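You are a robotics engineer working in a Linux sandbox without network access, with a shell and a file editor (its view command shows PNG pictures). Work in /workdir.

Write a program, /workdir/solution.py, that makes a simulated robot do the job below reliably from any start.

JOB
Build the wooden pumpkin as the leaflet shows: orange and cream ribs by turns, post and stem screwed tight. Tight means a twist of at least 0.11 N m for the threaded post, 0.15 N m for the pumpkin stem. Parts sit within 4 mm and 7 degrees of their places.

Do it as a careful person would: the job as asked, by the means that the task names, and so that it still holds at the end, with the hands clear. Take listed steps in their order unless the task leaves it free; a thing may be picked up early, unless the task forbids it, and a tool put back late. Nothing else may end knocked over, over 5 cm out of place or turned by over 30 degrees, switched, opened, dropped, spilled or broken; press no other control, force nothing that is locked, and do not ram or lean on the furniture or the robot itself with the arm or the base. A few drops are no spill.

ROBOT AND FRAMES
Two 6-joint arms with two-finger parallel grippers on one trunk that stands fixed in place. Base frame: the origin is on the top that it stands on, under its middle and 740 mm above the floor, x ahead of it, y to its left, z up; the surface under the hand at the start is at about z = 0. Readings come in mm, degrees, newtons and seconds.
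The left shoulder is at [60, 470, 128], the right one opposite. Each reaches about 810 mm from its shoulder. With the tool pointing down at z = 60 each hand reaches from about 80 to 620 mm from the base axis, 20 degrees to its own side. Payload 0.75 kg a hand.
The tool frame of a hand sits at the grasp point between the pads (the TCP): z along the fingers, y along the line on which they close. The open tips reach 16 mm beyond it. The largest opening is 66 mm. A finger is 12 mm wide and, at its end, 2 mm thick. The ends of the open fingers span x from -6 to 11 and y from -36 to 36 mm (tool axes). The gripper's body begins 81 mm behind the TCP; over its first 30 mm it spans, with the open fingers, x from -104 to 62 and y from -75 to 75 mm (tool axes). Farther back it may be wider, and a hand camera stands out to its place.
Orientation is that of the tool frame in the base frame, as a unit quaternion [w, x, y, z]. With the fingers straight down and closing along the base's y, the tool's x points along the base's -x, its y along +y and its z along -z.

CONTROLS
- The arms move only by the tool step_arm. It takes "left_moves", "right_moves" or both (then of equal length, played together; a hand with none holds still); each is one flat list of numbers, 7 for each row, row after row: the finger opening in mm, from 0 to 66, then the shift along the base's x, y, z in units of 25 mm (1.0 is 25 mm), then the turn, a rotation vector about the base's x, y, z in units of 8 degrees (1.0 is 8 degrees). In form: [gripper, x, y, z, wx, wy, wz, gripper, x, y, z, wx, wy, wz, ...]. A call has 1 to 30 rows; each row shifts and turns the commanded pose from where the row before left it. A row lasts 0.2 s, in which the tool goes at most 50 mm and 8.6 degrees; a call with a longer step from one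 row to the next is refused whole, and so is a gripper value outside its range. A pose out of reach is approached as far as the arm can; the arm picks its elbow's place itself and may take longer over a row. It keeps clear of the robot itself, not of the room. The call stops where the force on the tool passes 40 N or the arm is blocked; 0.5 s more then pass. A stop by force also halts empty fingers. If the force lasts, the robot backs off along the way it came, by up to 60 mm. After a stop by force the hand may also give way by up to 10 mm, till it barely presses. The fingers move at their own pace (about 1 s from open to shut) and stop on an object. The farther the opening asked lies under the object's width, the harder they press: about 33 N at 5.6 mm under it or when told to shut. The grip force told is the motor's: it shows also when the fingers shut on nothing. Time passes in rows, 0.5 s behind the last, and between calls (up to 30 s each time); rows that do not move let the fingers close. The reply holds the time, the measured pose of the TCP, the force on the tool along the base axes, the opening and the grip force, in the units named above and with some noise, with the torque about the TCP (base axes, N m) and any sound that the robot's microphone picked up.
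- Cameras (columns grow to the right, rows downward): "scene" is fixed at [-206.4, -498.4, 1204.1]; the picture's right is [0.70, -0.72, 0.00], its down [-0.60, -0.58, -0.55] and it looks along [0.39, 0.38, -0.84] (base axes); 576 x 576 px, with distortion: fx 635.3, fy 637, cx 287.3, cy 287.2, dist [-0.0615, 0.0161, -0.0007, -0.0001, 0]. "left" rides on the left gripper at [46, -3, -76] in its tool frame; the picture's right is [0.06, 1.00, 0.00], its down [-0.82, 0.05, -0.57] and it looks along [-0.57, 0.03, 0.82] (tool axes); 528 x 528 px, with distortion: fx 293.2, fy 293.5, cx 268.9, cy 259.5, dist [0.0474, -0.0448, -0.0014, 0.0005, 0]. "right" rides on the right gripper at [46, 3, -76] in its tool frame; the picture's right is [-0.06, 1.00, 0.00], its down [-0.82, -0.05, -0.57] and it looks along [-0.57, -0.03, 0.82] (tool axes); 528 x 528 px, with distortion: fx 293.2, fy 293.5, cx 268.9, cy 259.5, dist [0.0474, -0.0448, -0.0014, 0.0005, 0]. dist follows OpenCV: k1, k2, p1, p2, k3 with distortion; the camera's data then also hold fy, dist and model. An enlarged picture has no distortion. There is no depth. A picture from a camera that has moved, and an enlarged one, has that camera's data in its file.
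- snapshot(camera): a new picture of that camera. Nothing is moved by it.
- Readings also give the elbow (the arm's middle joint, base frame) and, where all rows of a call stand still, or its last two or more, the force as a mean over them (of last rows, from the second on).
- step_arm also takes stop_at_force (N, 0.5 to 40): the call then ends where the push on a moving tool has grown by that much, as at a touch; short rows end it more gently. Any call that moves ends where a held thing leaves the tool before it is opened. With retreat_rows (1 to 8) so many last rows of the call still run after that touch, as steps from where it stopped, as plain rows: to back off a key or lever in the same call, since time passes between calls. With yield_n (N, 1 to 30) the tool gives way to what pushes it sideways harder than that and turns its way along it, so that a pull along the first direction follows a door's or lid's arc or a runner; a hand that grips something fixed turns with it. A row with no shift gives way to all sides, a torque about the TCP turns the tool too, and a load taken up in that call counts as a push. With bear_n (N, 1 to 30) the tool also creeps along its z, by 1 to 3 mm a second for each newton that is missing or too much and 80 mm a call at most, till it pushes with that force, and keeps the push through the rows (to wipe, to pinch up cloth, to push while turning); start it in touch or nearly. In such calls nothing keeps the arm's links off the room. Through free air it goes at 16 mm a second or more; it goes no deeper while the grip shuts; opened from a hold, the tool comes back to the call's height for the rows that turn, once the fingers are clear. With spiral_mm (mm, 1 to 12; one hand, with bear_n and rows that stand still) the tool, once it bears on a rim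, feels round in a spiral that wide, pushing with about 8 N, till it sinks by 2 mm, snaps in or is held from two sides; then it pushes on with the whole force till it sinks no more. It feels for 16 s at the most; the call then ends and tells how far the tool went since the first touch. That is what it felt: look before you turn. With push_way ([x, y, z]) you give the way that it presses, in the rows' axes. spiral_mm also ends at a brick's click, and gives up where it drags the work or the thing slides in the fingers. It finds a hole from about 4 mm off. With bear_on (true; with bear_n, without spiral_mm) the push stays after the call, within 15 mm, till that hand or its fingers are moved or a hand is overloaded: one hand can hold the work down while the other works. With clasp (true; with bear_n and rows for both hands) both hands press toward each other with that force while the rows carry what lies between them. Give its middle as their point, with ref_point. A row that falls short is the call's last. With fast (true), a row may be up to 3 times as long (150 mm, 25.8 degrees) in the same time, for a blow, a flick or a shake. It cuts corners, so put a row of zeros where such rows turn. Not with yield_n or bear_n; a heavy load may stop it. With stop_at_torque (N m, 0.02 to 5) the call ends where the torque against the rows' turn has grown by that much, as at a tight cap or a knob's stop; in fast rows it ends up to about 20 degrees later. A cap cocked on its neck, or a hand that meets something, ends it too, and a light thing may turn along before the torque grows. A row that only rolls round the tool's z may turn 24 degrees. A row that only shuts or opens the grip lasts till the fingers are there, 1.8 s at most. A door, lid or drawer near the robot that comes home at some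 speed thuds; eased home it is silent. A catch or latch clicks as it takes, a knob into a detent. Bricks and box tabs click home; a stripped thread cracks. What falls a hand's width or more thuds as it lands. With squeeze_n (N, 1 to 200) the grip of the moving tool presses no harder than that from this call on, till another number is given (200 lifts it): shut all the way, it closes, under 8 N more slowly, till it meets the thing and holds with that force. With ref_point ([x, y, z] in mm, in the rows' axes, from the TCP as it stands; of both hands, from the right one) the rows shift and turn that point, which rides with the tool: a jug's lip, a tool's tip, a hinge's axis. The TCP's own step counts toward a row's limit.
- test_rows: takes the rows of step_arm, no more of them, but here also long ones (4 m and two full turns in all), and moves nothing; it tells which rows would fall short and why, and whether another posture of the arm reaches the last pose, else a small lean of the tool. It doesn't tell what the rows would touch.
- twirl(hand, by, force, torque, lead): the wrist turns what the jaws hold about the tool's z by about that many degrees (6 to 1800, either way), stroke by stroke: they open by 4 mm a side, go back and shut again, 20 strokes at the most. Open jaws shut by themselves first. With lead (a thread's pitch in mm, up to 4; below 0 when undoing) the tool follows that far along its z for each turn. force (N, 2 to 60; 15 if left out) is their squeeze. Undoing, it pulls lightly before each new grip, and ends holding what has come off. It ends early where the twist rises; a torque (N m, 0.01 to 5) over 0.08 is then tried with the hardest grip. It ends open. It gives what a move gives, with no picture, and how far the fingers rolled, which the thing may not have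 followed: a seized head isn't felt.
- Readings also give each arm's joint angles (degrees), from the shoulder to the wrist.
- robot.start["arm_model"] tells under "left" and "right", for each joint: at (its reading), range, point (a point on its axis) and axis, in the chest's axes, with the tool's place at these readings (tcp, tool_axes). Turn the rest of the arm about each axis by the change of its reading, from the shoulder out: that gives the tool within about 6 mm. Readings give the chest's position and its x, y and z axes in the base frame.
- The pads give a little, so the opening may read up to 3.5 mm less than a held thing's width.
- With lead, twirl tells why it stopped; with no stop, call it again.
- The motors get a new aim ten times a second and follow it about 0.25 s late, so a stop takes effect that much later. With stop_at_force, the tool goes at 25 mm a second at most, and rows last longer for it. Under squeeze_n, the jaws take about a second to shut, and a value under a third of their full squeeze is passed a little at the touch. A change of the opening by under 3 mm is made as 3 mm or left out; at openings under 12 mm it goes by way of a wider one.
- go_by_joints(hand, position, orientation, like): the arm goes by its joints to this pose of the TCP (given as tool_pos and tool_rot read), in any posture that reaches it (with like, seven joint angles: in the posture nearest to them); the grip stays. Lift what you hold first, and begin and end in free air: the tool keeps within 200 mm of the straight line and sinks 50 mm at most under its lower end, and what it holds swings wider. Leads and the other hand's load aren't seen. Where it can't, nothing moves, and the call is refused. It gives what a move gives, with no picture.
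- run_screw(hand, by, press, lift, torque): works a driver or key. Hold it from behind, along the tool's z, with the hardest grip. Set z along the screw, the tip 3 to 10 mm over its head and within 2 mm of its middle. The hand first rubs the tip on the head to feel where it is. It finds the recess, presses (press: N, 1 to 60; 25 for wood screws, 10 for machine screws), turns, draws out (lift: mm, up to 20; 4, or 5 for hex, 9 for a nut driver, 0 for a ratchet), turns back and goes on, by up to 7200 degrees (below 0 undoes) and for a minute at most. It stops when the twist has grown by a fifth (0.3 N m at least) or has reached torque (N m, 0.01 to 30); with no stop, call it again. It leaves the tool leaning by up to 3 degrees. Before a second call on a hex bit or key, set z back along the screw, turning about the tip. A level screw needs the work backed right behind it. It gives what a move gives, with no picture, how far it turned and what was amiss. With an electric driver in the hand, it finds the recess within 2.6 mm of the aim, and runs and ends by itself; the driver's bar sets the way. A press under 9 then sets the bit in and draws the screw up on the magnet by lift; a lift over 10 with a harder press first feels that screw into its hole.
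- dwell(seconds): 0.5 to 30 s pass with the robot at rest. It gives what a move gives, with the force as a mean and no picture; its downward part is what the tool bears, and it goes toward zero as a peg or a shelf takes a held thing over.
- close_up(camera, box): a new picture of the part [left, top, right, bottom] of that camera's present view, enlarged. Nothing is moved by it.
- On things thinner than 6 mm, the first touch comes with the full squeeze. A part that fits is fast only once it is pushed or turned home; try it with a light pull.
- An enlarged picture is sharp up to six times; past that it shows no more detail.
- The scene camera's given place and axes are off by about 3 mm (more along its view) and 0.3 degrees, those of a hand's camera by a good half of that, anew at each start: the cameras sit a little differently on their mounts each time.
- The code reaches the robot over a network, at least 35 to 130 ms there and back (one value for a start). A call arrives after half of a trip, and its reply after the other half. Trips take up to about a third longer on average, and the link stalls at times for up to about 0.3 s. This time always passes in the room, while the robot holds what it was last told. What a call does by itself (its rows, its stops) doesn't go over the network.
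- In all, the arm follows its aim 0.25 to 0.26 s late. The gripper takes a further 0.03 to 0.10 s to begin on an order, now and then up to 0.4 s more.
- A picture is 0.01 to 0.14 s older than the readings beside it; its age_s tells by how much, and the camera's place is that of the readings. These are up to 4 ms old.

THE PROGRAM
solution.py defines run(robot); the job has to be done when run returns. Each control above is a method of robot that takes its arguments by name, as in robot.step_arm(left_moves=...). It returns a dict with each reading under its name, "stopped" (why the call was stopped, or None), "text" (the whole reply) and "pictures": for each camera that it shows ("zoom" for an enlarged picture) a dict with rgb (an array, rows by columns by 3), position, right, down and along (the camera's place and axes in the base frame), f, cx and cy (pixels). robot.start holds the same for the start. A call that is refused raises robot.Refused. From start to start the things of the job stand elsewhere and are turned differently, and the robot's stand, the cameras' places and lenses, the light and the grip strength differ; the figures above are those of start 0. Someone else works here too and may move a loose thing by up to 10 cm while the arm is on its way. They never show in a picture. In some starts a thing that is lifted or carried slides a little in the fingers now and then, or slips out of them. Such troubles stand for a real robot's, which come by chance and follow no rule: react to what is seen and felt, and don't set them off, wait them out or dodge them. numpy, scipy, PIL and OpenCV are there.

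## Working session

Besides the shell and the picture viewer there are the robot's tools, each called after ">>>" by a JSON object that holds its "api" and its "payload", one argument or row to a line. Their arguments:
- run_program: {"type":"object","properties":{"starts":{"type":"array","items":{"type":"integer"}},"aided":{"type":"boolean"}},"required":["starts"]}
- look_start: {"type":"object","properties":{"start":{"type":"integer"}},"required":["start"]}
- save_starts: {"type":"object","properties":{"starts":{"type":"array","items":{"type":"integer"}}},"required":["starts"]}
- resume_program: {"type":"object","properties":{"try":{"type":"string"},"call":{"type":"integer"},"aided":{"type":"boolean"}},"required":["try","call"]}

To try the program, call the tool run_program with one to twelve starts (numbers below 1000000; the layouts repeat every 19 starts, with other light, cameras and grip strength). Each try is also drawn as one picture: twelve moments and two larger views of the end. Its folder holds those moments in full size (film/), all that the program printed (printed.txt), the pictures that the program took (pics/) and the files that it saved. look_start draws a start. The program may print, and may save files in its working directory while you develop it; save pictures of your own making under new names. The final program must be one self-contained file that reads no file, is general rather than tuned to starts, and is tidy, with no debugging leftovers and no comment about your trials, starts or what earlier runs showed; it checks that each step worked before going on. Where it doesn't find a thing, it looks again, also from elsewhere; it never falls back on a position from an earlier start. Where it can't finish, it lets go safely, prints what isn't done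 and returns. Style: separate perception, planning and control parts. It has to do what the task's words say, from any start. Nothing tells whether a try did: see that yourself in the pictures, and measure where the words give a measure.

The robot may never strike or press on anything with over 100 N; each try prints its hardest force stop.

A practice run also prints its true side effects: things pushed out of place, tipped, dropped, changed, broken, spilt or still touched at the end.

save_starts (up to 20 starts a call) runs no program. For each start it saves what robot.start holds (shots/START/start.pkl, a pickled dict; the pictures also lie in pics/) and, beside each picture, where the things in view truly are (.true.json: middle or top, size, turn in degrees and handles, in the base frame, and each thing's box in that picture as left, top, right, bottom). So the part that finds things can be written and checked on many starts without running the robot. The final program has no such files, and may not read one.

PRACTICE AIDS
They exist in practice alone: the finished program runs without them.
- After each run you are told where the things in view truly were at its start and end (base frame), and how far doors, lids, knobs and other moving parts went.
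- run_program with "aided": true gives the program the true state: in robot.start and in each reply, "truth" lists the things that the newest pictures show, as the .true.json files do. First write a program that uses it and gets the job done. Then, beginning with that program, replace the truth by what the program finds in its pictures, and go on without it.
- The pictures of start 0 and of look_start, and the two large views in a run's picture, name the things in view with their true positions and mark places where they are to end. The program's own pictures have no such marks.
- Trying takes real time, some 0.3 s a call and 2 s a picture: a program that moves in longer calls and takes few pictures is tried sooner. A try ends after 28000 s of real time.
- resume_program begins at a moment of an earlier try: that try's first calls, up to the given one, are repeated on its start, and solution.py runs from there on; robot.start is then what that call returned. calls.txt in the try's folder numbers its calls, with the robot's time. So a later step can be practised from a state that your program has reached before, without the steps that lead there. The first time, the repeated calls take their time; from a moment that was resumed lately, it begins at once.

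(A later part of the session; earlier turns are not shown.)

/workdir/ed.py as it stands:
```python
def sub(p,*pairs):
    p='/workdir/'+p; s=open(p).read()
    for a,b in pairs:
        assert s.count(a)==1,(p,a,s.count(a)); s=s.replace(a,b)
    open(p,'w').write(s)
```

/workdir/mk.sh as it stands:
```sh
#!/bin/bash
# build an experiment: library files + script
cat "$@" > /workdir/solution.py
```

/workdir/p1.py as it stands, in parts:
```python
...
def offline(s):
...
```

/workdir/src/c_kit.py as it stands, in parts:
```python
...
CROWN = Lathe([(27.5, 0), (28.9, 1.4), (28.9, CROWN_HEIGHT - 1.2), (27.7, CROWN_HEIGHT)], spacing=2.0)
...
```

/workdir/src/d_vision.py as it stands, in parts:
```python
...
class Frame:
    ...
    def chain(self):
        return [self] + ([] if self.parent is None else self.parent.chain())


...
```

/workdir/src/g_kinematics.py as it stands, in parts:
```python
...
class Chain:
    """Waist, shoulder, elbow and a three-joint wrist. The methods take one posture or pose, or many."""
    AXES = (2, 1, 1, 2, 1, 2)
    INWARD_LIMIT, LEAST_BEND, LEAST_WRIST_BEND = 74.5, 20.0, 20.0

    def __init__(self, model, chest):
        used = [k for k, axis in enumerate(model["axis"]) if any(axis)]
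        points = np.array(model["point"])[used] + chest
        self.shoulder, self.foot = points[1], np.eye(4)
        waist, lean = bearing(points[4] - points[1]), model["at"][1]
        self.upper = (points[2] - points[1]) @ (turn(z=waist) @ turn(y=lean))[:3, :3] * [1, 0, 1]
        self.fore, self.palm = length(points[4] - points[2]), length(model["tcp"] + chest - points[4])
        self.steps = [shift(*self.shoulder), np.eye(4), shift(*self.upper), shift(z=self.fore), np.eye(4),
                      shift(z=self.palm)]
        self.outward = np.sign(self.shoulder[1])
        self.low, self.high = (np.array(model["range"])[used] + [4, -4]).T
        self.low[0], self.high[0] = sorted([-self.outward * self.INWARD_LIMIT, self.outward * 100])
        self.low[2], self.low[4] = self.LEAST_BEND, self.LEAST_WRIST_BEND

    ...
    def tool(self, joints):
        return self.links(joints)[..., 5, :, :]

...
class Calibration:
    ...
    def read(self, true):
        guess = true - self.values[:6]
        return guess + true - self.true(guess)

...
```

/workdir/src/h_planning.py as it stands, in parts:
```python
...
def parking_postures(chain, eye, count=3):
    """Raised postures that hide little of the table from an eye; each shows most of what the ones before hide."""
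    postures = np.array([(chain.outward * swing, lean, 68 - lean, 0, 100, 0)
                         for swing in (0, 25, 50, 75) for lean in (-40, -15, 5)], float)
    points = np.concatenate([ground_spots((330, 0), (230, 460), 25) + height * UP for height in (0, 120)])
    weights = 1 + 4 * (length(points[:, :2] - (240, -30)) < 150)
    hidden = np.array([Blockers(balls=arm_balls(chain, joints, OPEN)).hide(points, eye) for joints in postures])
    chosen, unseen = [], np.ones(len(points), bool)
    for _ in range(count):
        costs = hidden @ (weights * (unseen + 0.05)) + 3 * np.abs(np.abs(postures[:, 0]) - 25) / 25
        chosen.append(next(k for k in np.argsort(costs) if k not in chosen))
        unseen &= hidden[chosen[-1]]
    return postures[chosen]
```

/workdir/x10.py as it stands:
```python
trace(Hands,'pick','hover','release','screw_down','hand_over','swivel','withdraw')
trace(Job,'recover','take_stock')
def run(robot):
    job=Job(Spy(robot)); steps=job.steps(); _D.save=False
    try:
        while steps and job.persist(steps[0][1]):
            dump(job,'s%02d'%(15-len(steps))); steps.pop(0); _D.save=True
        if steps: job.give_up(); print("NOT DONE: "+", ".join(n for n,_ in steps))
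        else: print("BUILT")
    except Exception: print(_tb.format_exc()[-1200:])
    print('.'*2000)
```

>>> {"api": "run_program", "payload": {
  "starts": [0,4,6,7],
  "aided": true
}}

```text
start 0: the program ran to its end; ended at 38 s after 35 calls; force stops 0; side effects: none; picture: runs/032_start0/film.png
truly, at the start (base frame, mm): round pumpkin base middle [248.0, -5.0, 19.0], turned -89.0 degrees; orange rib middle [401.0, 407.0, 78.0], turned -145.0 degrees; cream rib middle [452.0, 335.0, 78.0], turned -145.0 degrees; orange rib middle [426.0, 371.0, 78.0], turned -145.0 degrees; cream rib middle [417.0, -289.0, 78.0], turned 154.0 degrees; orange rib middle [436.0, -249.0, 78.0], turned 154.0 degrees; cream rib middle [477.0, 299.0, 78.0], turned -145.0 degrees; orange rib middle [398.0, -328.0, 78.0], turned 154.0 degrees; cream rib middle [378.0, -368.0, 78.0], turned 154.0 degrees; green crown middle [294.0, 163.0, 11.0], turned -92.0 degrees; wooden leaf middle [97.0, -290.0, 43.0], turned -174.0 degrees; wooden leaf middle [101.0, -334.0, 43.0], turned -174.0 degrees; threaded post middle [497.0, 259.0, 81.0], turned 125.0 degrees; pumpkin stem middle [159.0, -142.0, 22.0], turned 103.0 degrees; long rib rack middle [446.0, 331.0, 11.0], turned -55.0 degrees; short rib rack middle [401.0, -306.0, 11.0], turned -116.0 degrees
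truly, at the end (base frame, mm): round pumpkin base middle [248.0, -5.0, 19.0], turned -89.0 degrees; orange rib middle [401.0, 407.0, 78.0], turned -145.0 degrees; cream rib middle [452.0, 335.0, 78.0], turned -145.0 degrees; orange rib middle [426.0, 371.0, 78.0], turned -145.0 degrees; cream rib middle [417.0, -289.0, 78.0], turned 154.0 degrees; orange rib middle [436.0, -249.0, 78.0], turned 154.0 degrees; cream rib middle [477.0, 299.0, 78.0], turned -145.0 degrees; orange rib middle [398.0, -328.0, 78.0], turned 154.0 degrees; cream rib middle [378.0, -368.0, 78.0], turned 154.0 degrees; green crown middle [294.0, 163.0, 11.0], turned -92.0 degrees; wooden leaf middle [97.0, -290.0, 43.0], turned -174.0 degrees; wooden leaf middle [101.0, -334.0, 43.0], turned -174.0 degrees; threaded post middle [497.0, 259.0, 81.0], turned 125.0 degrees; pumpkin stem middle [159.0, -142.0, 22.0], turned 103.0 degrees; leaf pane middle [280.0, -939.0, 66.0], turned 0.0 degrees; leaf pane middle [280.0, -987.0, 66.0], turned 0.0 degrees
ght arm stopped: out of reach
Trouble: the right arm stopped: out of reach.
[ 35    38s cpu   1] NOTE step_arm right hand out of reach, approached as far as the arm can : row 1 (row 1: the arm would meet the robot's body; short by 7.0 mm and 0.0 degrees)
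Trouble: the right arm stopped: out of reach.
NOT DONE: finding the parts, the post, orange rib 1, orange rib 2, orange rib 3, orange rib 4, cream rib 1, cream rib 2, cream rib 3, cream rib 4, the crown, the stem, leaf 1, leaf 2, the last look
................................................................................................................................................................................................................................................................................................................................................................................................................................................................................................................................................................................................................................................................................................................................................................................................................................................................................................................................................................................................................................................................................................................................................................................................................................................................................................................................................................................................................................................................................................................................................................................................................................................................................................................................................................................................................................................................................................................................................................................................................................................................................

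start 4: the program ran to its end; ended at 32 s after 34 calls; force stops 0; side effects: none; picture: runs/032_start4/film.png
truly, at the start (base frame, mm): round pumpkin base middle [226.0, -47.0, 19.0], turned -63.0 degrees; orange rib middle [405.0, 426.0, 78.0], turned 164.0 degrees; cream rib middle [381.0, 341.0, 78.0], turned 164.0 degrees; orange rib middle [393.0, 383.0, 78.0], turned 164.0 degrees; cream rib middle [474.0, -237.0, 78.0], turned -168.0 degrees; orange rib middle [465.0, -194.0, 78.0], turned -168.0 degrees; cream rib middle [369.0, 298.0, 78.0], turned 164.0 degrees; orange rib middle [483.0, -280.0, 78.0], turned -168.0 degrees; cream rib middle [492.0, -324.0, 78.0], turned -168.0 degrees; green crown middle [303.0, 141.0, 11.0], turned -120.0 degrees; wooden leaf middle [113.0, -254.0, 43.0], turned 180.0 degrees; wooden leaf middle [113.0, -298.0, 43.0], turned 180.0 degrees; threaded post middle [351.0, 258.0, 81.0], turned 74.0 degrees; pumpkin stem middle [214.0, -215.0, 22.0], turned 63.0 degrees; long rib rack middle [375.0, 343.0, 11.0], turned -106.0 degrees; short rib rack middle [472.0, -260.0, 11.0], turned -78.0 degrees
truly, at the end (base frame, mm): round pumpkin base middle [226.0, -47.0, 19.0], turned -63.0 degrees; orange rib middle [405.0, 426.0, 78.0], turned 164.0 degrees; cream rib middle [381.0, 341.0, 78.0], turned 164.0 degrees; orange rib middle [393.0, 383.0, 78.0], turned 164.0 degrees; cream rib middle [474.0, -237.0, 78.0], turned -168.0 degrees; orange rib middle [465.0, -194.0, 78.0], turned -168.0 degrees; cream rib middle [369.0, 298.0, 78.0], turned 164.0 degrees; orange rib middle [483.0, -280.0, 78.0], turned -168.0 degrees; cream rib middle [492.0, -324.0, 78.0], turned -168.0 degrees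; green crown middle [303.0, 141.0, 11.0], turned -120.0 degrees; wooden leaf middle [113.0, -254.0, 43.0], turned 180.0 degrees; wooden leaf middle [113.0, -298.0, 43.0], turned 180.0 degrees; threaded post middle [351.0, 258.0, 81.0], turned 74.0 degrees; pumpkin stem middle [214.0, -215.0, 22.0], turned 63.0 degrees; leaf pane middle [280.0, -939.0, 66.0], turned 0.0 degrees; leaf pane middle [280.0, -987.0, 66.0], turned 0.0 degrees
ght arm stopped: out of reach
Trouble: the right arm stopped: out of reach.
[ 34    32s cpu   1] NOTE step_arm right hand out of reach, approached as far as the arm can : row 1 (row 1: the arm would meet the robot's body; short by 6.0 mm and 1.0 degrees)
Trouble: the right arm stopped: out of reach.
NOT DONE: finding the parts, the post, orange rib 1, orange rib 2, orange rib 3, orange rib 4, cream rib 1, cream rib 2, cream rib 3, cream rib 4, the crown, the stem, leaf 1, leaf 2, the last look
....................................................................................................................................................................................................................................................................................................................................................................................................................................................................................................................................................................................................................................................................................................................................................................................................................................................................................................................................................................................................................................................................................................................................................................................................................................................................................................................................................................................................................................................................................................................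............................................................................................................................................................................................................................................................................................................................................................................................................................................................................................................................................................

start 6: the program ran to its end; ended at 1514 s after 1219 calls; force stops 0; side effects: none; picture: runs/032_start6/film.png
truly, at the start (base frame, mm): round pumpkin base middle [229.0, -83.0, 19.0], turned -93.0 degrees; orange rib middle [371.0, 407.0, 78.0], turned -157.0 degrees; cream rib middle [406.0, 326.0, 78.0], turned -157.0 degrees; orange rib middle [389.0, 367.0, 78.0], turned -157.0 degrees; cream rib middle [441.0, -277.0, 78.0], turned -141.0 degrees; orange rib middle [414.0, -243.0, 78.0], turned -141.0 degrees; cream rib middle [424.0, 286.0, 78.0], turned -157.0 degrees; orange rib middle [469.0, -311.0, 78.0], turned -141.0 degrees; cream rib middle [497.0, -345.0, 78.0], turned -141.0 degrees; green crown middle [233.0, 145.0, 11.0], turned -88.0 degrees; wooden leaf middle [214.0, -294.0, 43.0], turned -149.0 degrees; wooden leaf middle [236.0, -332.0, 43.0], turned -149.0 degrees; threaded post middle [435.0, 243.0, 81.0], turned 113.0 degrees; pumpkin stem middle [245.0, -214.0, 22.0], turned 88.0 degrees; long rib rack middle [400.0, 324.0, 11.0], turned -67.0 degrees; leaf block middle [245.0, -301.0, 11.0], turned -59.0 degrees
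truly, at the end (base frame, mm): round pumpkin base middle [231.0, -82.0, 19.0], turned -92.0 degrees; orange rib middle [185.0, -125.0, 80.0], turned -137.0 degrees; cream rib middle [229.0, -145.0, 80.0], turned -92.0 degrees; orange rib middle [278.0, -38.0, 80.0], turned 43.0 degrees; cream rib middle [168.0, -80.0, 80.0], turned 178.0 degrees; orange rib middle [188.0, -35.0, 80.0], turned 133.0 degrees; cream rib middle [234.0, -19.0, 80.0], turned 88.0 degrees; orange rib middle [276.0, -126.0, 80.0], turned -47.0 degrees; cream rib middle [295.0, -84.0, 80.0], turned -2.0 degrees; green crown middle [232.0, -82.0, 153.0], turned -134.0 degrees; wooden leaf middle [202.0, -114.0, 184.0], turned -134.0 degrees; wooden leaf middle [262.0, -50.0, 184.0], turned 47.0 degrees; threaded post middle [231.0, -82.0, 99.0], turned -110.0 degrees; pumpkin stem middle [231.0, -82.0, 186.0], turned 96.0 degrees; turkey wing middle [267.0, 820.0, 27.0], turned -180.0 degrees; long rib rack middle [400.0, 324.0, 11.0], turned -67.0 degrees
90 leaf:0.81 leaf:0.85 post:0.85 crown:0.87 stem:0.73 | orange rib[-0.3 -0.4  0.8 -0.1  0.3 -0.1] cream rib[ 0.   0.3  0.1 -0.1  0.9  0.2] orange rib[-0.1 -0.1 -0.1  0.1 -1.   0.2] cream rib[ 0.1  0.2 -0.  -0.2 -0.   0.6] orange rib[-0.1 -0.2  0.  -2.   1.1 -0.1] leaf[ 0.1 -0.5  0.3 -0.9  3.1  0.7] leaf[-0.3  0.4 -0.2  1.1  2.1  0.1] stem[-0.1 -0.2 -0.2 -1.  -0.5  0. ]
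[1219  1514s cpu 112]    confirm scene base True [233.34 -79.1   24.  ] 0
[1219  1514s cpu 112] CHECKPOINT s14 call 1219
BUILT
................................................................................................................................................................................................................................................................................................................................................................................................................................................................................................................................................................................................................................................................................................................................................................................................................................................................................................................................................................................................................................................................................................................................................................................................................................................................................................................................................................................................................................................................................................................................................................................................................................................................................................................................................................................................................................................................................................................................................................................................................................................................................

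start 7: the program ran to its end; ended at 32 s after 34 calls; force stops 0; side effects: none; picture: runs/032_start7/film.png
truly, at the start (base frame, mm): round pumpkin base middle [259.0, -73.0, 19.0], turned -82.0 degrees; orange rib middle [352.0, 451.0, 78.0], turned 178.0 degrees; cream rib middle [348.0, 363.0, 78.0], turned 178.0 degrees; orange rib middle [350.0, 407.0, 78.0], turned 178.0 degrees; cream rib middle [477.0, -283.0, 78.0], turned -151.0 degrees; orange rib middle [455.0, -244.0, 78.0], turned -151.0 degrees; cream rib middle [346.0, 319.0, 78.0], turned 178.0 degrees; orange rib middle [498.0, -321.0, 78.0], turned -151.0 degrees; cream rib middle [520.0, -360.0, 78.0], turned -151.0 degrees; green crown middle [154.0, 123.0, 11.0], turned -98.0 degrees; wooden leaf middle [245.0, -310.0, 43.0], turned -177.0 degrees; wooden leaf middle [248.0, -354.0, 43.0], turned -177.0 degrees; threaded post middle [338.0, 276.0, 81.0], turned 88.0 degrees; pumpkin stem middle [102.0, -202.0, 22.0], turned 74.0 degrees; short rib rack middle [482.0, -305.0, 11.0], turned -61.0 degrees; leaf block middle [270.0, -331.0, 11.0], turned -87.0 degrees
truly, at the end (base frame, mm): round pumpkin base middle [259.0, -73.0, 19.0], turned -82.0 degrees; orange rib middle [352.0, 451.0, 78.0], turned 178.0 degrees; cream rib middle [348.0, 363.0, 78.0], turned 178.0 degrees; orange rib middle [350.0, 407.0, 78.0], turned 178.0 degrees; cream rib middle [477.0, -283.0, 78.0], turned -151.0 degrees; orange rib middle [455.0, -244.0, 78.0], turned -151.0 degrees; cream rib middle [346.0, 319.0, 78.0], turned 178.0 degrees; orange rib middle [498.0, -321.0, 78.0], turned -151.0 degrees; cream rib middle [520.0, -360.0, 78.0], turned -151.0 degrees; green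 crown middle [154.0, 123.0, 11.0], turned -98.0 degrees; wooden leaf middle [245.0, -310.0, 43.0], turned -177.0 degrees; wooden leaf middle [248.0, -354.0, 43.0], turned -177.0 degrees; threaded post middle [338.0, 276.0, 81.0], turned 88.0 degrees; pumpkin stem middle [102.0, -202.0, 22.0], turned 74.0 degrees; leaf pane middle [280.0, -939.0, 66.0], turned 0.0 degrees; leaf pane middle [280.0, -987.0, 66.0], turned 0.0 degrees
ght arm stopped: out of reach
Trouble: the right arm stopped: out of reach.
[ 34    32s cpu   1] NOTE step_arm right hand out of reach, approached as far as the arm can : row 1 (row 1: the arm would meet the robot's body; short by 6.0 mm and 0.0 degrees)
Trouble: the right arm stopped: out of reach.
NOT DONE: finding the parts, the post, orange rib 1, orange rib 2, orange rib 3, orange rib 4, cream rib 1, cream rib 2, cream rib 3, cream rib 4, the crown, the stem, leaf 1, leaf 2, the last look
..........................................................................................................................................................................................................................................................................................................................................................................................................................................................................................................................................................................................................................................................................................................................................................................................................................................................................................................................................................................................................................................................................................................................................................................................................................................................................................................................................................................................................................................................................................................................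......................................................................................................................................................................................................................................................................................................................................................................................................................................................................................................................................................
```

```bash
cd /workdir && head -30 runs/032_start0/printed.txt | cut -c1-260; cut -c1-400 runs/032_start0/calls.txt | head -12; python3 - <<'EOF'
exec(open('p1.py').read().split("if __name__")[0])
for s in (0,4,6,7):
    c=offline(s)
    for a in c.arms: print(s,a.side,c.parks[a].tolist(), a.chain.tool(c.parks[a])[:,:3,3].round().tolist())
EOF
```

```text
[  5    14s cpu   0] NOTE step_arm right hand out of reach, approached as far as the arm can : row 15 (row 15: the arm would meet the robot's body; short by 8.0 mm and 1.0 degrees)
Trouble: the right arm stopped: out of reach.
[  5    14s cpu   0] recover
[  5    14s cpu   0] withdraw left
[  5    14s cpu   0] withdraw right
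[  7    15s cpu   0] NOTE step_arm right hand out of reach, approached as far as the arm can : row 1 (row 1: the arm would meet the robot's body; short by 6.0 mm and 0.0 degrees)
Trouble: the right arm stopped: out of reach.
[  7    15s cpu   0] take_stock
[  9    17s cpu   0] NOTE step_arm right hand out of reach, approached as far as the arm can : row 1 (row 1: the arm would meet the robot's body; short by 4.0 mm and 0.0 degrees)
[  9    17s cpu   0] TROUBLE in take_stock : the right arm stopped: out of reach
Trouble: the right arm stopped: out of reach.
[ 11    18s cpu   0] NOTE step_arm right hand out of reach, approached as far as the arm can : row 1 (row 1: the arm would meet the robot's body; short by 7.0 mm and 0.0 degrees)
Trouble: the right arm stopped: out of reach.
[ 11    18s cpu   0] recover
[ 11    18s cpu   0] withdraw left
[ 11    18s cpu   0] withdraw right
[ 13    20s cpu   0] NOTE step_arm right hand out of reach, approached as far as the arm can : row 1 (row 1: the arm would meet the robot's body; short by 7.0 mm and 0.0 degrees)
Trouble: the right arm stopped: out of reach.
[ 13    20s cpu   0] take_stock
[ 15    22s cpu   0] NOTE step_arm right hand out of reach, approached as far as the arm can : row 1 (row 1: the arm would meet the robot's body; short by 7.0 mm and 0.0 degrees)
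[ 15    22s cpu   0] TROUBLE in take_stock : the right arm stopped: out of reach
Trouble: the right arm stopped: out of reach.
[ 17    23s cpu   0] NOTE step_arm right hand out of reach, approached as far as the arm can : row 1 (row 1: the arm would meet the robot's body; short by 7.0 mm and 0.0 degrees)
Trouble: the right arm stopped: out of reach.
[ 17    23s cpu   0] recover
[ 17    23s cpu   0] withdraw left
[ 17    23s cpu   0] withdraw right
[ 19    25s cpu   0] NOTE step_arm right hand out of reach, approached as far as the arm can : row 1 (row 1: the arm would meet the robot's body; short by 5.0 mm and 0.0 degrees)
Trouble: the right arm stopped: out of reach.
[ 19    25s cpu   0] take_stock
1 0.9 s go_by_joints
2 4.1 s step_arm
3 4.9 s go_by_joints
4 9.9 s step_arm
5 13.5 s step_arm
6 14.3 s go_by_joints
7 15.2 s step_arm
8 16.0 s go_by_joints
9 16.8 s step_arm
10 17.6 s go_by_joints
11 18.4 s step_arm
12 19.3 s go_by_joints
0 left [[25.0, -40.0, 108.0, 0.0, 100.0, 0.0], [25.0, -15.0, 83.0, 0.0, 100.0, 0.0], [25.0, 5.0, 63.0, 0.0, 100.0, 0.0]] [[216.0, 543.0, 313.0], [331.0, 597.0, 350.0], [427.0, 641.0, 339.0]]
0 right [[-75.0, 5.0, 63.0, 0.0, 100.0, 0.0], [-25.0, 5.0, 63.0, 0.0, 100.0, 0.0], [-25.0, -15.0, 83.0, 0.0, 100.0, 0.0]] [[165.0, -861.0, 339.0], [427.0, -641.0, 339.0], [331.0, -597.0, 350.0]]
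4 left [[25.0, -40.0, 108.0, 0.0, 100.0, 0.0], [25.0, -15.0, 83.0, 0.0, 100.0, 0.0], [25.0, 5.0, 63.0, 0.0, 100.0, 0.0]] [[216.0, 543.0, 313.0], [332.0, 597.0, 350.0], [427.0, 641.0, 339.0]]
4 right [[-75.0, 5.0, 63.0, 0.0, 100.0, 0.0], [-25.0, 5.0, 63.0, 0.0, 100.0, 0.0], [-25.0, -40.0, 108.0, 0.0, 100.0, 0.0]] [[165.0, -861.0, 339.0], [427.0, -641.0, 339.0], [216.0, -543.0, 313.0]]
6 left [[25.0, -40.0, 108.0, 0.0, 100.0, 0.0], [25.0, -15.0, 83.0, 0.0, 100.0, 0.0], [25.0, 5.0, 63.0, 0.0, 100.0, 0.0]] [[216.0, 543.0, 313.0], [331.0, 596.0, 350.0], [427.0, 641.0, 339.0]]
6 right [[-50.0, -40.0, 108.0, 0.0, 100.0, 0.0], [-25.0, -15.0, 83.0, 0.0, 100.0, 0.0], [-25.0, 5.0, 63.0, 0.0, 100.0, 0.0]] [[171.0, -602.0, 313.0], [331.0, -597.0, 350.0], [427.0, -641.0, 339.0]]
7 left [[25.0, -40.0, 108.0, 0.0, 100.0, 0.0], [25.0, -15.0, 83.0, 0.0, 100.0, 0.0], [25.0, 5.0, 63.0, 0.0, 100.0, 0.0]] [[216.0, 543.0, 313.0], [332.0, 597.0, 350.0], [427.0, 641.0, 339.0]]
7 right [[-75.0, 5.0, 63.0, 0.0, 100.0, 0.0], [-50.0, -40.0, 108.0, 0.0, 100.0, 0.0], [-25.0, 5.0, 63.0, 0.0, 100.0, 0.0]] [[165.0, -861.0, 339.0], [171.0, -602.0, 313.0], [427.0, -641.0, 339.0]]
```

View /workdir/runs/032_start0/film.png

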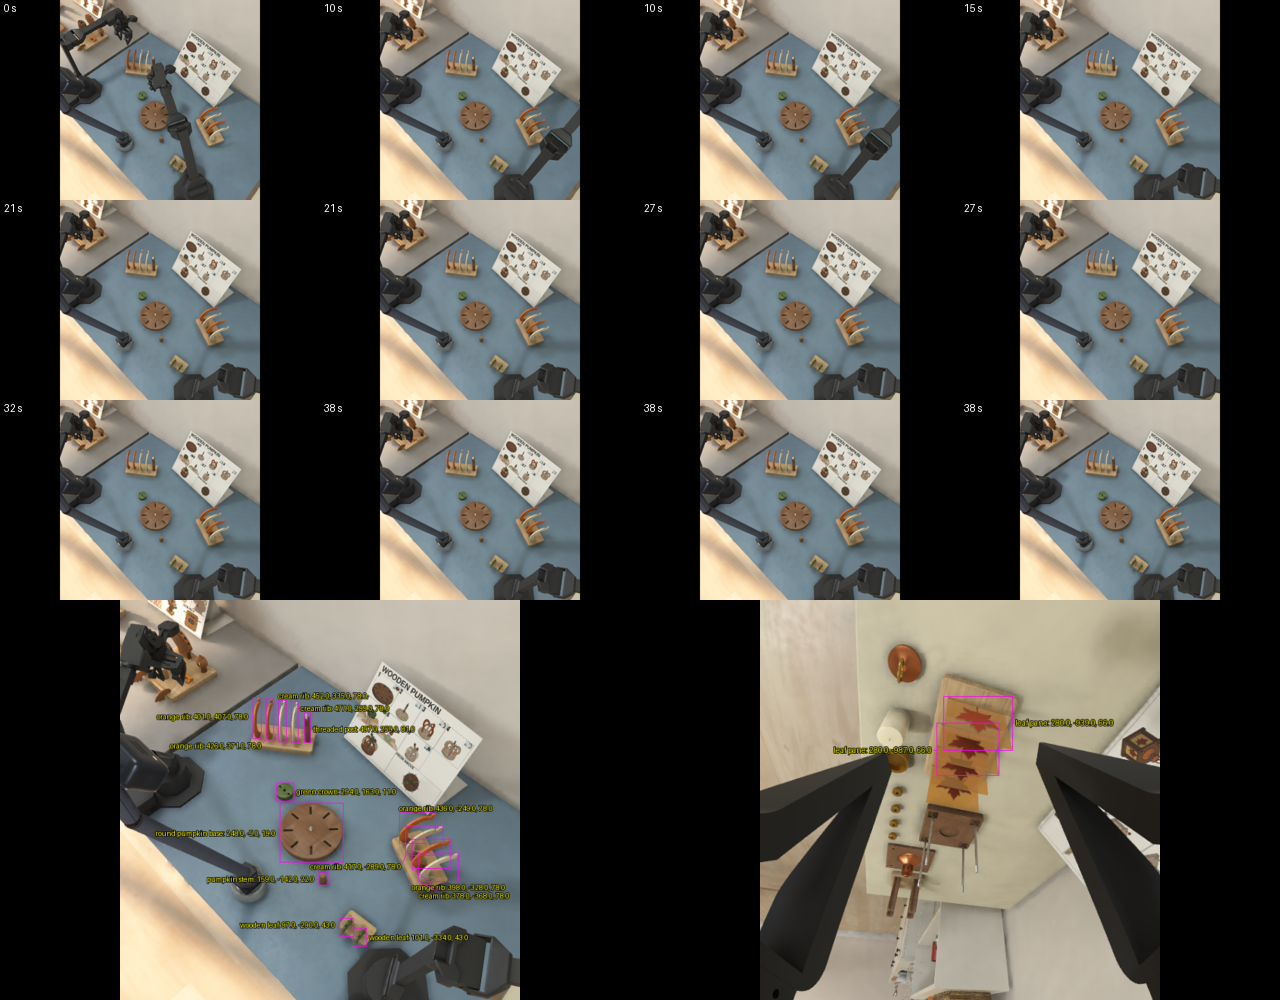

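```bash
cd /workdir && cat > e1.py <<'EOF'
from ed import sub
sub('src/g_kinematics.py',("INWARD_LIMIT, LEAST_BEND","MOST_SWING, LEAST_BEND"),
("        self.low[0], self.high[0] = sorted([-self.outward * self.INWARD_LIMIT, self.outward * 100])\n","        self.low[0], self.high[0] = -self.MOST_SWING, self.MOST_SWING\n"))
sub('src/h_planning.py',("for swing in (0, 25, 50, 75)","for swing in (0, 25, 45, 62)"))
EOF
python3 e1.py; ./mk.sh src/[a-y]_*.py dbg.py x10.py; cat > rep.sh <<'EOF'
#!/bin/bash
# short report of runs: rep.sh 033
for d in runs/$1_*; do echo "== $d: $(grep -c CHECKPOINT $d/printed.txt) steps; $(grep -E '^(BUILT|NOT DONE)' $d/printed.txt | cut -c1-80)"; grep -E "^Trouble|Traceback|Error|STOPPED|NOTE|CROWN|hand_over|swivel" $d/printed.txt | cut -c1-200 | head -${2:-14}; done
EOF
chmod +x rep.sh; grep -E "OFFSEAT|CROWN|stroke|pressed|ROUTE" runs/032_start6/printed.txt | cut -c1-170
```

```text
[ 48   124s cpu  27]    ROUTE post [('left', 2.1, [0.0, 0.0, 114.0], 30)]
[ 96   190s cpu  31]    pressed 8.4 calls 9 [ 5.3 -7.9  9.1] [0.24 0.51 0.38 0.05 0.06 0.23]
[105   194s cpu  31]    OFFSEAT post [ 0.03 -0.24  0.28 -0.02 -0.02  0.  ]
[154   256s cpu  33]    stroke 0.035 friction 0.11 calls 17 gap 18.6
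[179   286s cpu  33]    stroke 0.046 friction 0.11 calls 16 gap 18.6
[202   314s cpu  33]    stroke 0.025 friction 0.11 calls 17 gap 18.6
[230   346s cpu  34]    stroke 0.03 friction 0.11 calls 16 gap 18.6
[251   369s cpu  34]    stroke 0.16 friction 0.11 calls 11 gap 18.4
[260   376s cpu  34]    stroke 0.18 friction 0.11 calls 2 gap 18.6
[264   379s cpu  35]    OFFSEAT post [ 0.03 -0.28  0.56 -0.23 -0.02  0.  ]
[264   379s cpu  35]    ROUTE orange rib [('left', 3.8, [-28.0, 0.0, 116.0], 30)]
[319   454s cpu  39]    pressed 15.3 calls 13 [  6.  -13.5   6.6] [0.23 0.59 0.4  0.04 0.05 0.19]
[328   459s cpu  40]    OFFSEAT orange rib [ 0.09  0.28  0.7  -0.05 -0.3   0.05]
[328   459s cpu  40]    ROUTE orange rib [('left', 1.1, [-8.0, 0.0, 117.0], 20)]
[369   510s cpu  43]    pressed 15.8 calls 13 [ 1.6 -2.8  4.1] [0.24 0.66 0.48 0.05 0.03 0.22]
[378   515s cpu  44]    OFFSEAT orange rib [ 0.35  0.24  0.58 -0.01 -0.28 -0.32]
[378   515s cpu  44]    ROUTE orange rib [('right', 1.9, [-8.0, 0.0, 117.0], 20)]
[440   594s cpu  48]    pressed 14.8 calls 11 [ 3.2  3.1 13.4] [0.31 0.43 0.35 0.05 0.05 0.23]
[449   599s cpu  49]    OFFSEAT orange rib [ 0.9  -0.48  0.81 -0.1  -0.41 -0.48]
[449   599s cpu  49]    ROUTE orange rib [('right', 0.4, [-8.0, 0.0, 117.0], 0)]
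[495   654s cpu  52]    pressed 15.9 calls 12 [ 1.8  3.5 15.1] [0.33 0.45 0.4  0.06 0.05 0.27]
[504   659s cpu  53]    OFFSEAT orange rib [-0.44  0.39  0.   -0.    0.33 -0.01]
[504   659s cpu  53]    ROUTE cream rib [('left', 5.7, [-8.0, 0.0, 117.0], 30)]
[556   741s cpu  57]    pressed 15.4 calls 14 [  4.8 -15.2   3.8] [0.23 0.64 0.27 0.05 0.03 0.25]
[565   745s cpu  58]    OFFSEAT cream rib [ 0.84 -0.3   0.91  0.1  -0.57  0.11]
[565   745s cpu  58]    ROUTE cream rib [('left', 1.9, [-8.0, 0.0, 117.0], 20)]
[617   812s cpu  63]    pressed 15.3 calls 13 [ 2.7 -7.5  8.6] [0.25 0.66 0.37 0.1  0.11 0.28]
[626   817s cpu  64]    OFFSEAT cream rib [-0.09 -0.22  1.08  0.17 -0.1  -0.12]
[626   817s cpu  64]    ROUTE cream rib [('right', 1.7, [-8.0, 0.0, 117.0], 20)]
[671   882s cpu  67]    pressed 15.5 calls 13 [-3.2 -6.8 10.4] [0.34 0.45 0.39 0.05 0.08 0.31]
[680   888s cpu  69]    OFFSEAT cream rib [-0.34 -0.78  0.6   0.3   0.05 -0.45]
[680   888s cpu  69]    ROUTE cream rib [('right', 0.9, [-8.0, 0.0, 117.0], 0)]
[728   948s cpu  72]    pressed 15.5 calls 12 [-5.4 -8.6  9.6] [0.34 0.51 0.48 0.07 0.06 0.29]
[737   954s cpu  73]    OFFSEAT cream rib [-0.38  0.98  0.34  0.44  0.16 -0.01]
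[737   954s cpu  73]    ROUTE crown [('left', 3.8, [2.0, 1.0, 21.0], 15)]
[810  1040s cpu  80]    pressed 24.4 calls 12 [  5.2 -15.8   7.7] [0.26 0.57 0.03 0.1  0.03 0.33]
[819  1046s cpu  82]    OFFSEAT crown [ 0.08  0.   -0.4   0.23  0.92 -2.56]
[819  1046s cpu  82]    ROUTE stem [('right', 1.8, [0.0, 0.0, 25.0], 10)]
[864  1108s cpu  87]    pressed 6.7 calls 10 [ 3.6  6.3 12.3] [0.33 0.51 0.54 0.08 0.09 0.27]
[873  1113s cpu  88]    OFFSEAT stem [-0.45 -0.42 -1.15 -0.54  0.8   0.  ]
[876  1113s cpu  90]    CROWN 9.3
[918  1168s cpu  91]    stroke 0.057 friction 0.086 calls 16 gap 22.3
[946  1200s cpu  92]    stroke 0.055 friction 0.086 calls 17 gap 22.3
[975  1234s cpu  93]    stroke 0.06 friction 0.086 calls 17 gap 22.3
[1002  1265s cpu  94]    stroke 0.06 friction 0.086 calls 16 gap 22.5
[1022  1288s cpu  95]    stroke 0.262 friction 0.086 calls 11 gap 22.8
[1026  1291s cpu  95]    OFFSEAT stem [-0.43 -0.29 -0.57 -1.07 -0.19 -0.  ]
[1028  1291s cpu  96]    CROWN 5.5
[1051  1323s cpu  98]    CROWN 5.0
[1084  1359s cpu  99]    stroke 0.24 friction 0.1 calls 4 gap 22.5
[1089  1364s cpu 100]    OFFSEAT stem [ 0.47  0.54 -1.68 -1.4  -2.12 -0.  ]
[1091  1364s cpu 100]    CROWN 0.8
[1091  1364s cpu 100]    ROUTE leaf [('right', 0.8, [20.0, 0.0, 35.0], 10)]
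[1151  1431s cpu 105]    pressed 12.3 calls 11 [ 1.8  4.6 12.6] [0.31 0.51 0.5  0.07 0.12 0.29]
[1160  1436s cpu 106]    OFFSEAT leaf [-0.4   0.28  0.36  0.16  2.45  0.29]
[1160  1436s cpu 106]    ROUTE leaf [('right', 2.4, [20.0, 0.0, 35.0], 10)]
[1206  1492s cpu 110]    pressed 12.8 calls 11 [ 3.4  7.5 11. ] [0.33 0.59 0.47 0.06 0.06 0.3 ]
[1215  1497s cpu 111]    OFFSEAT leaf [0.   0.07 1.3  0.29 1.96 0.17]
```

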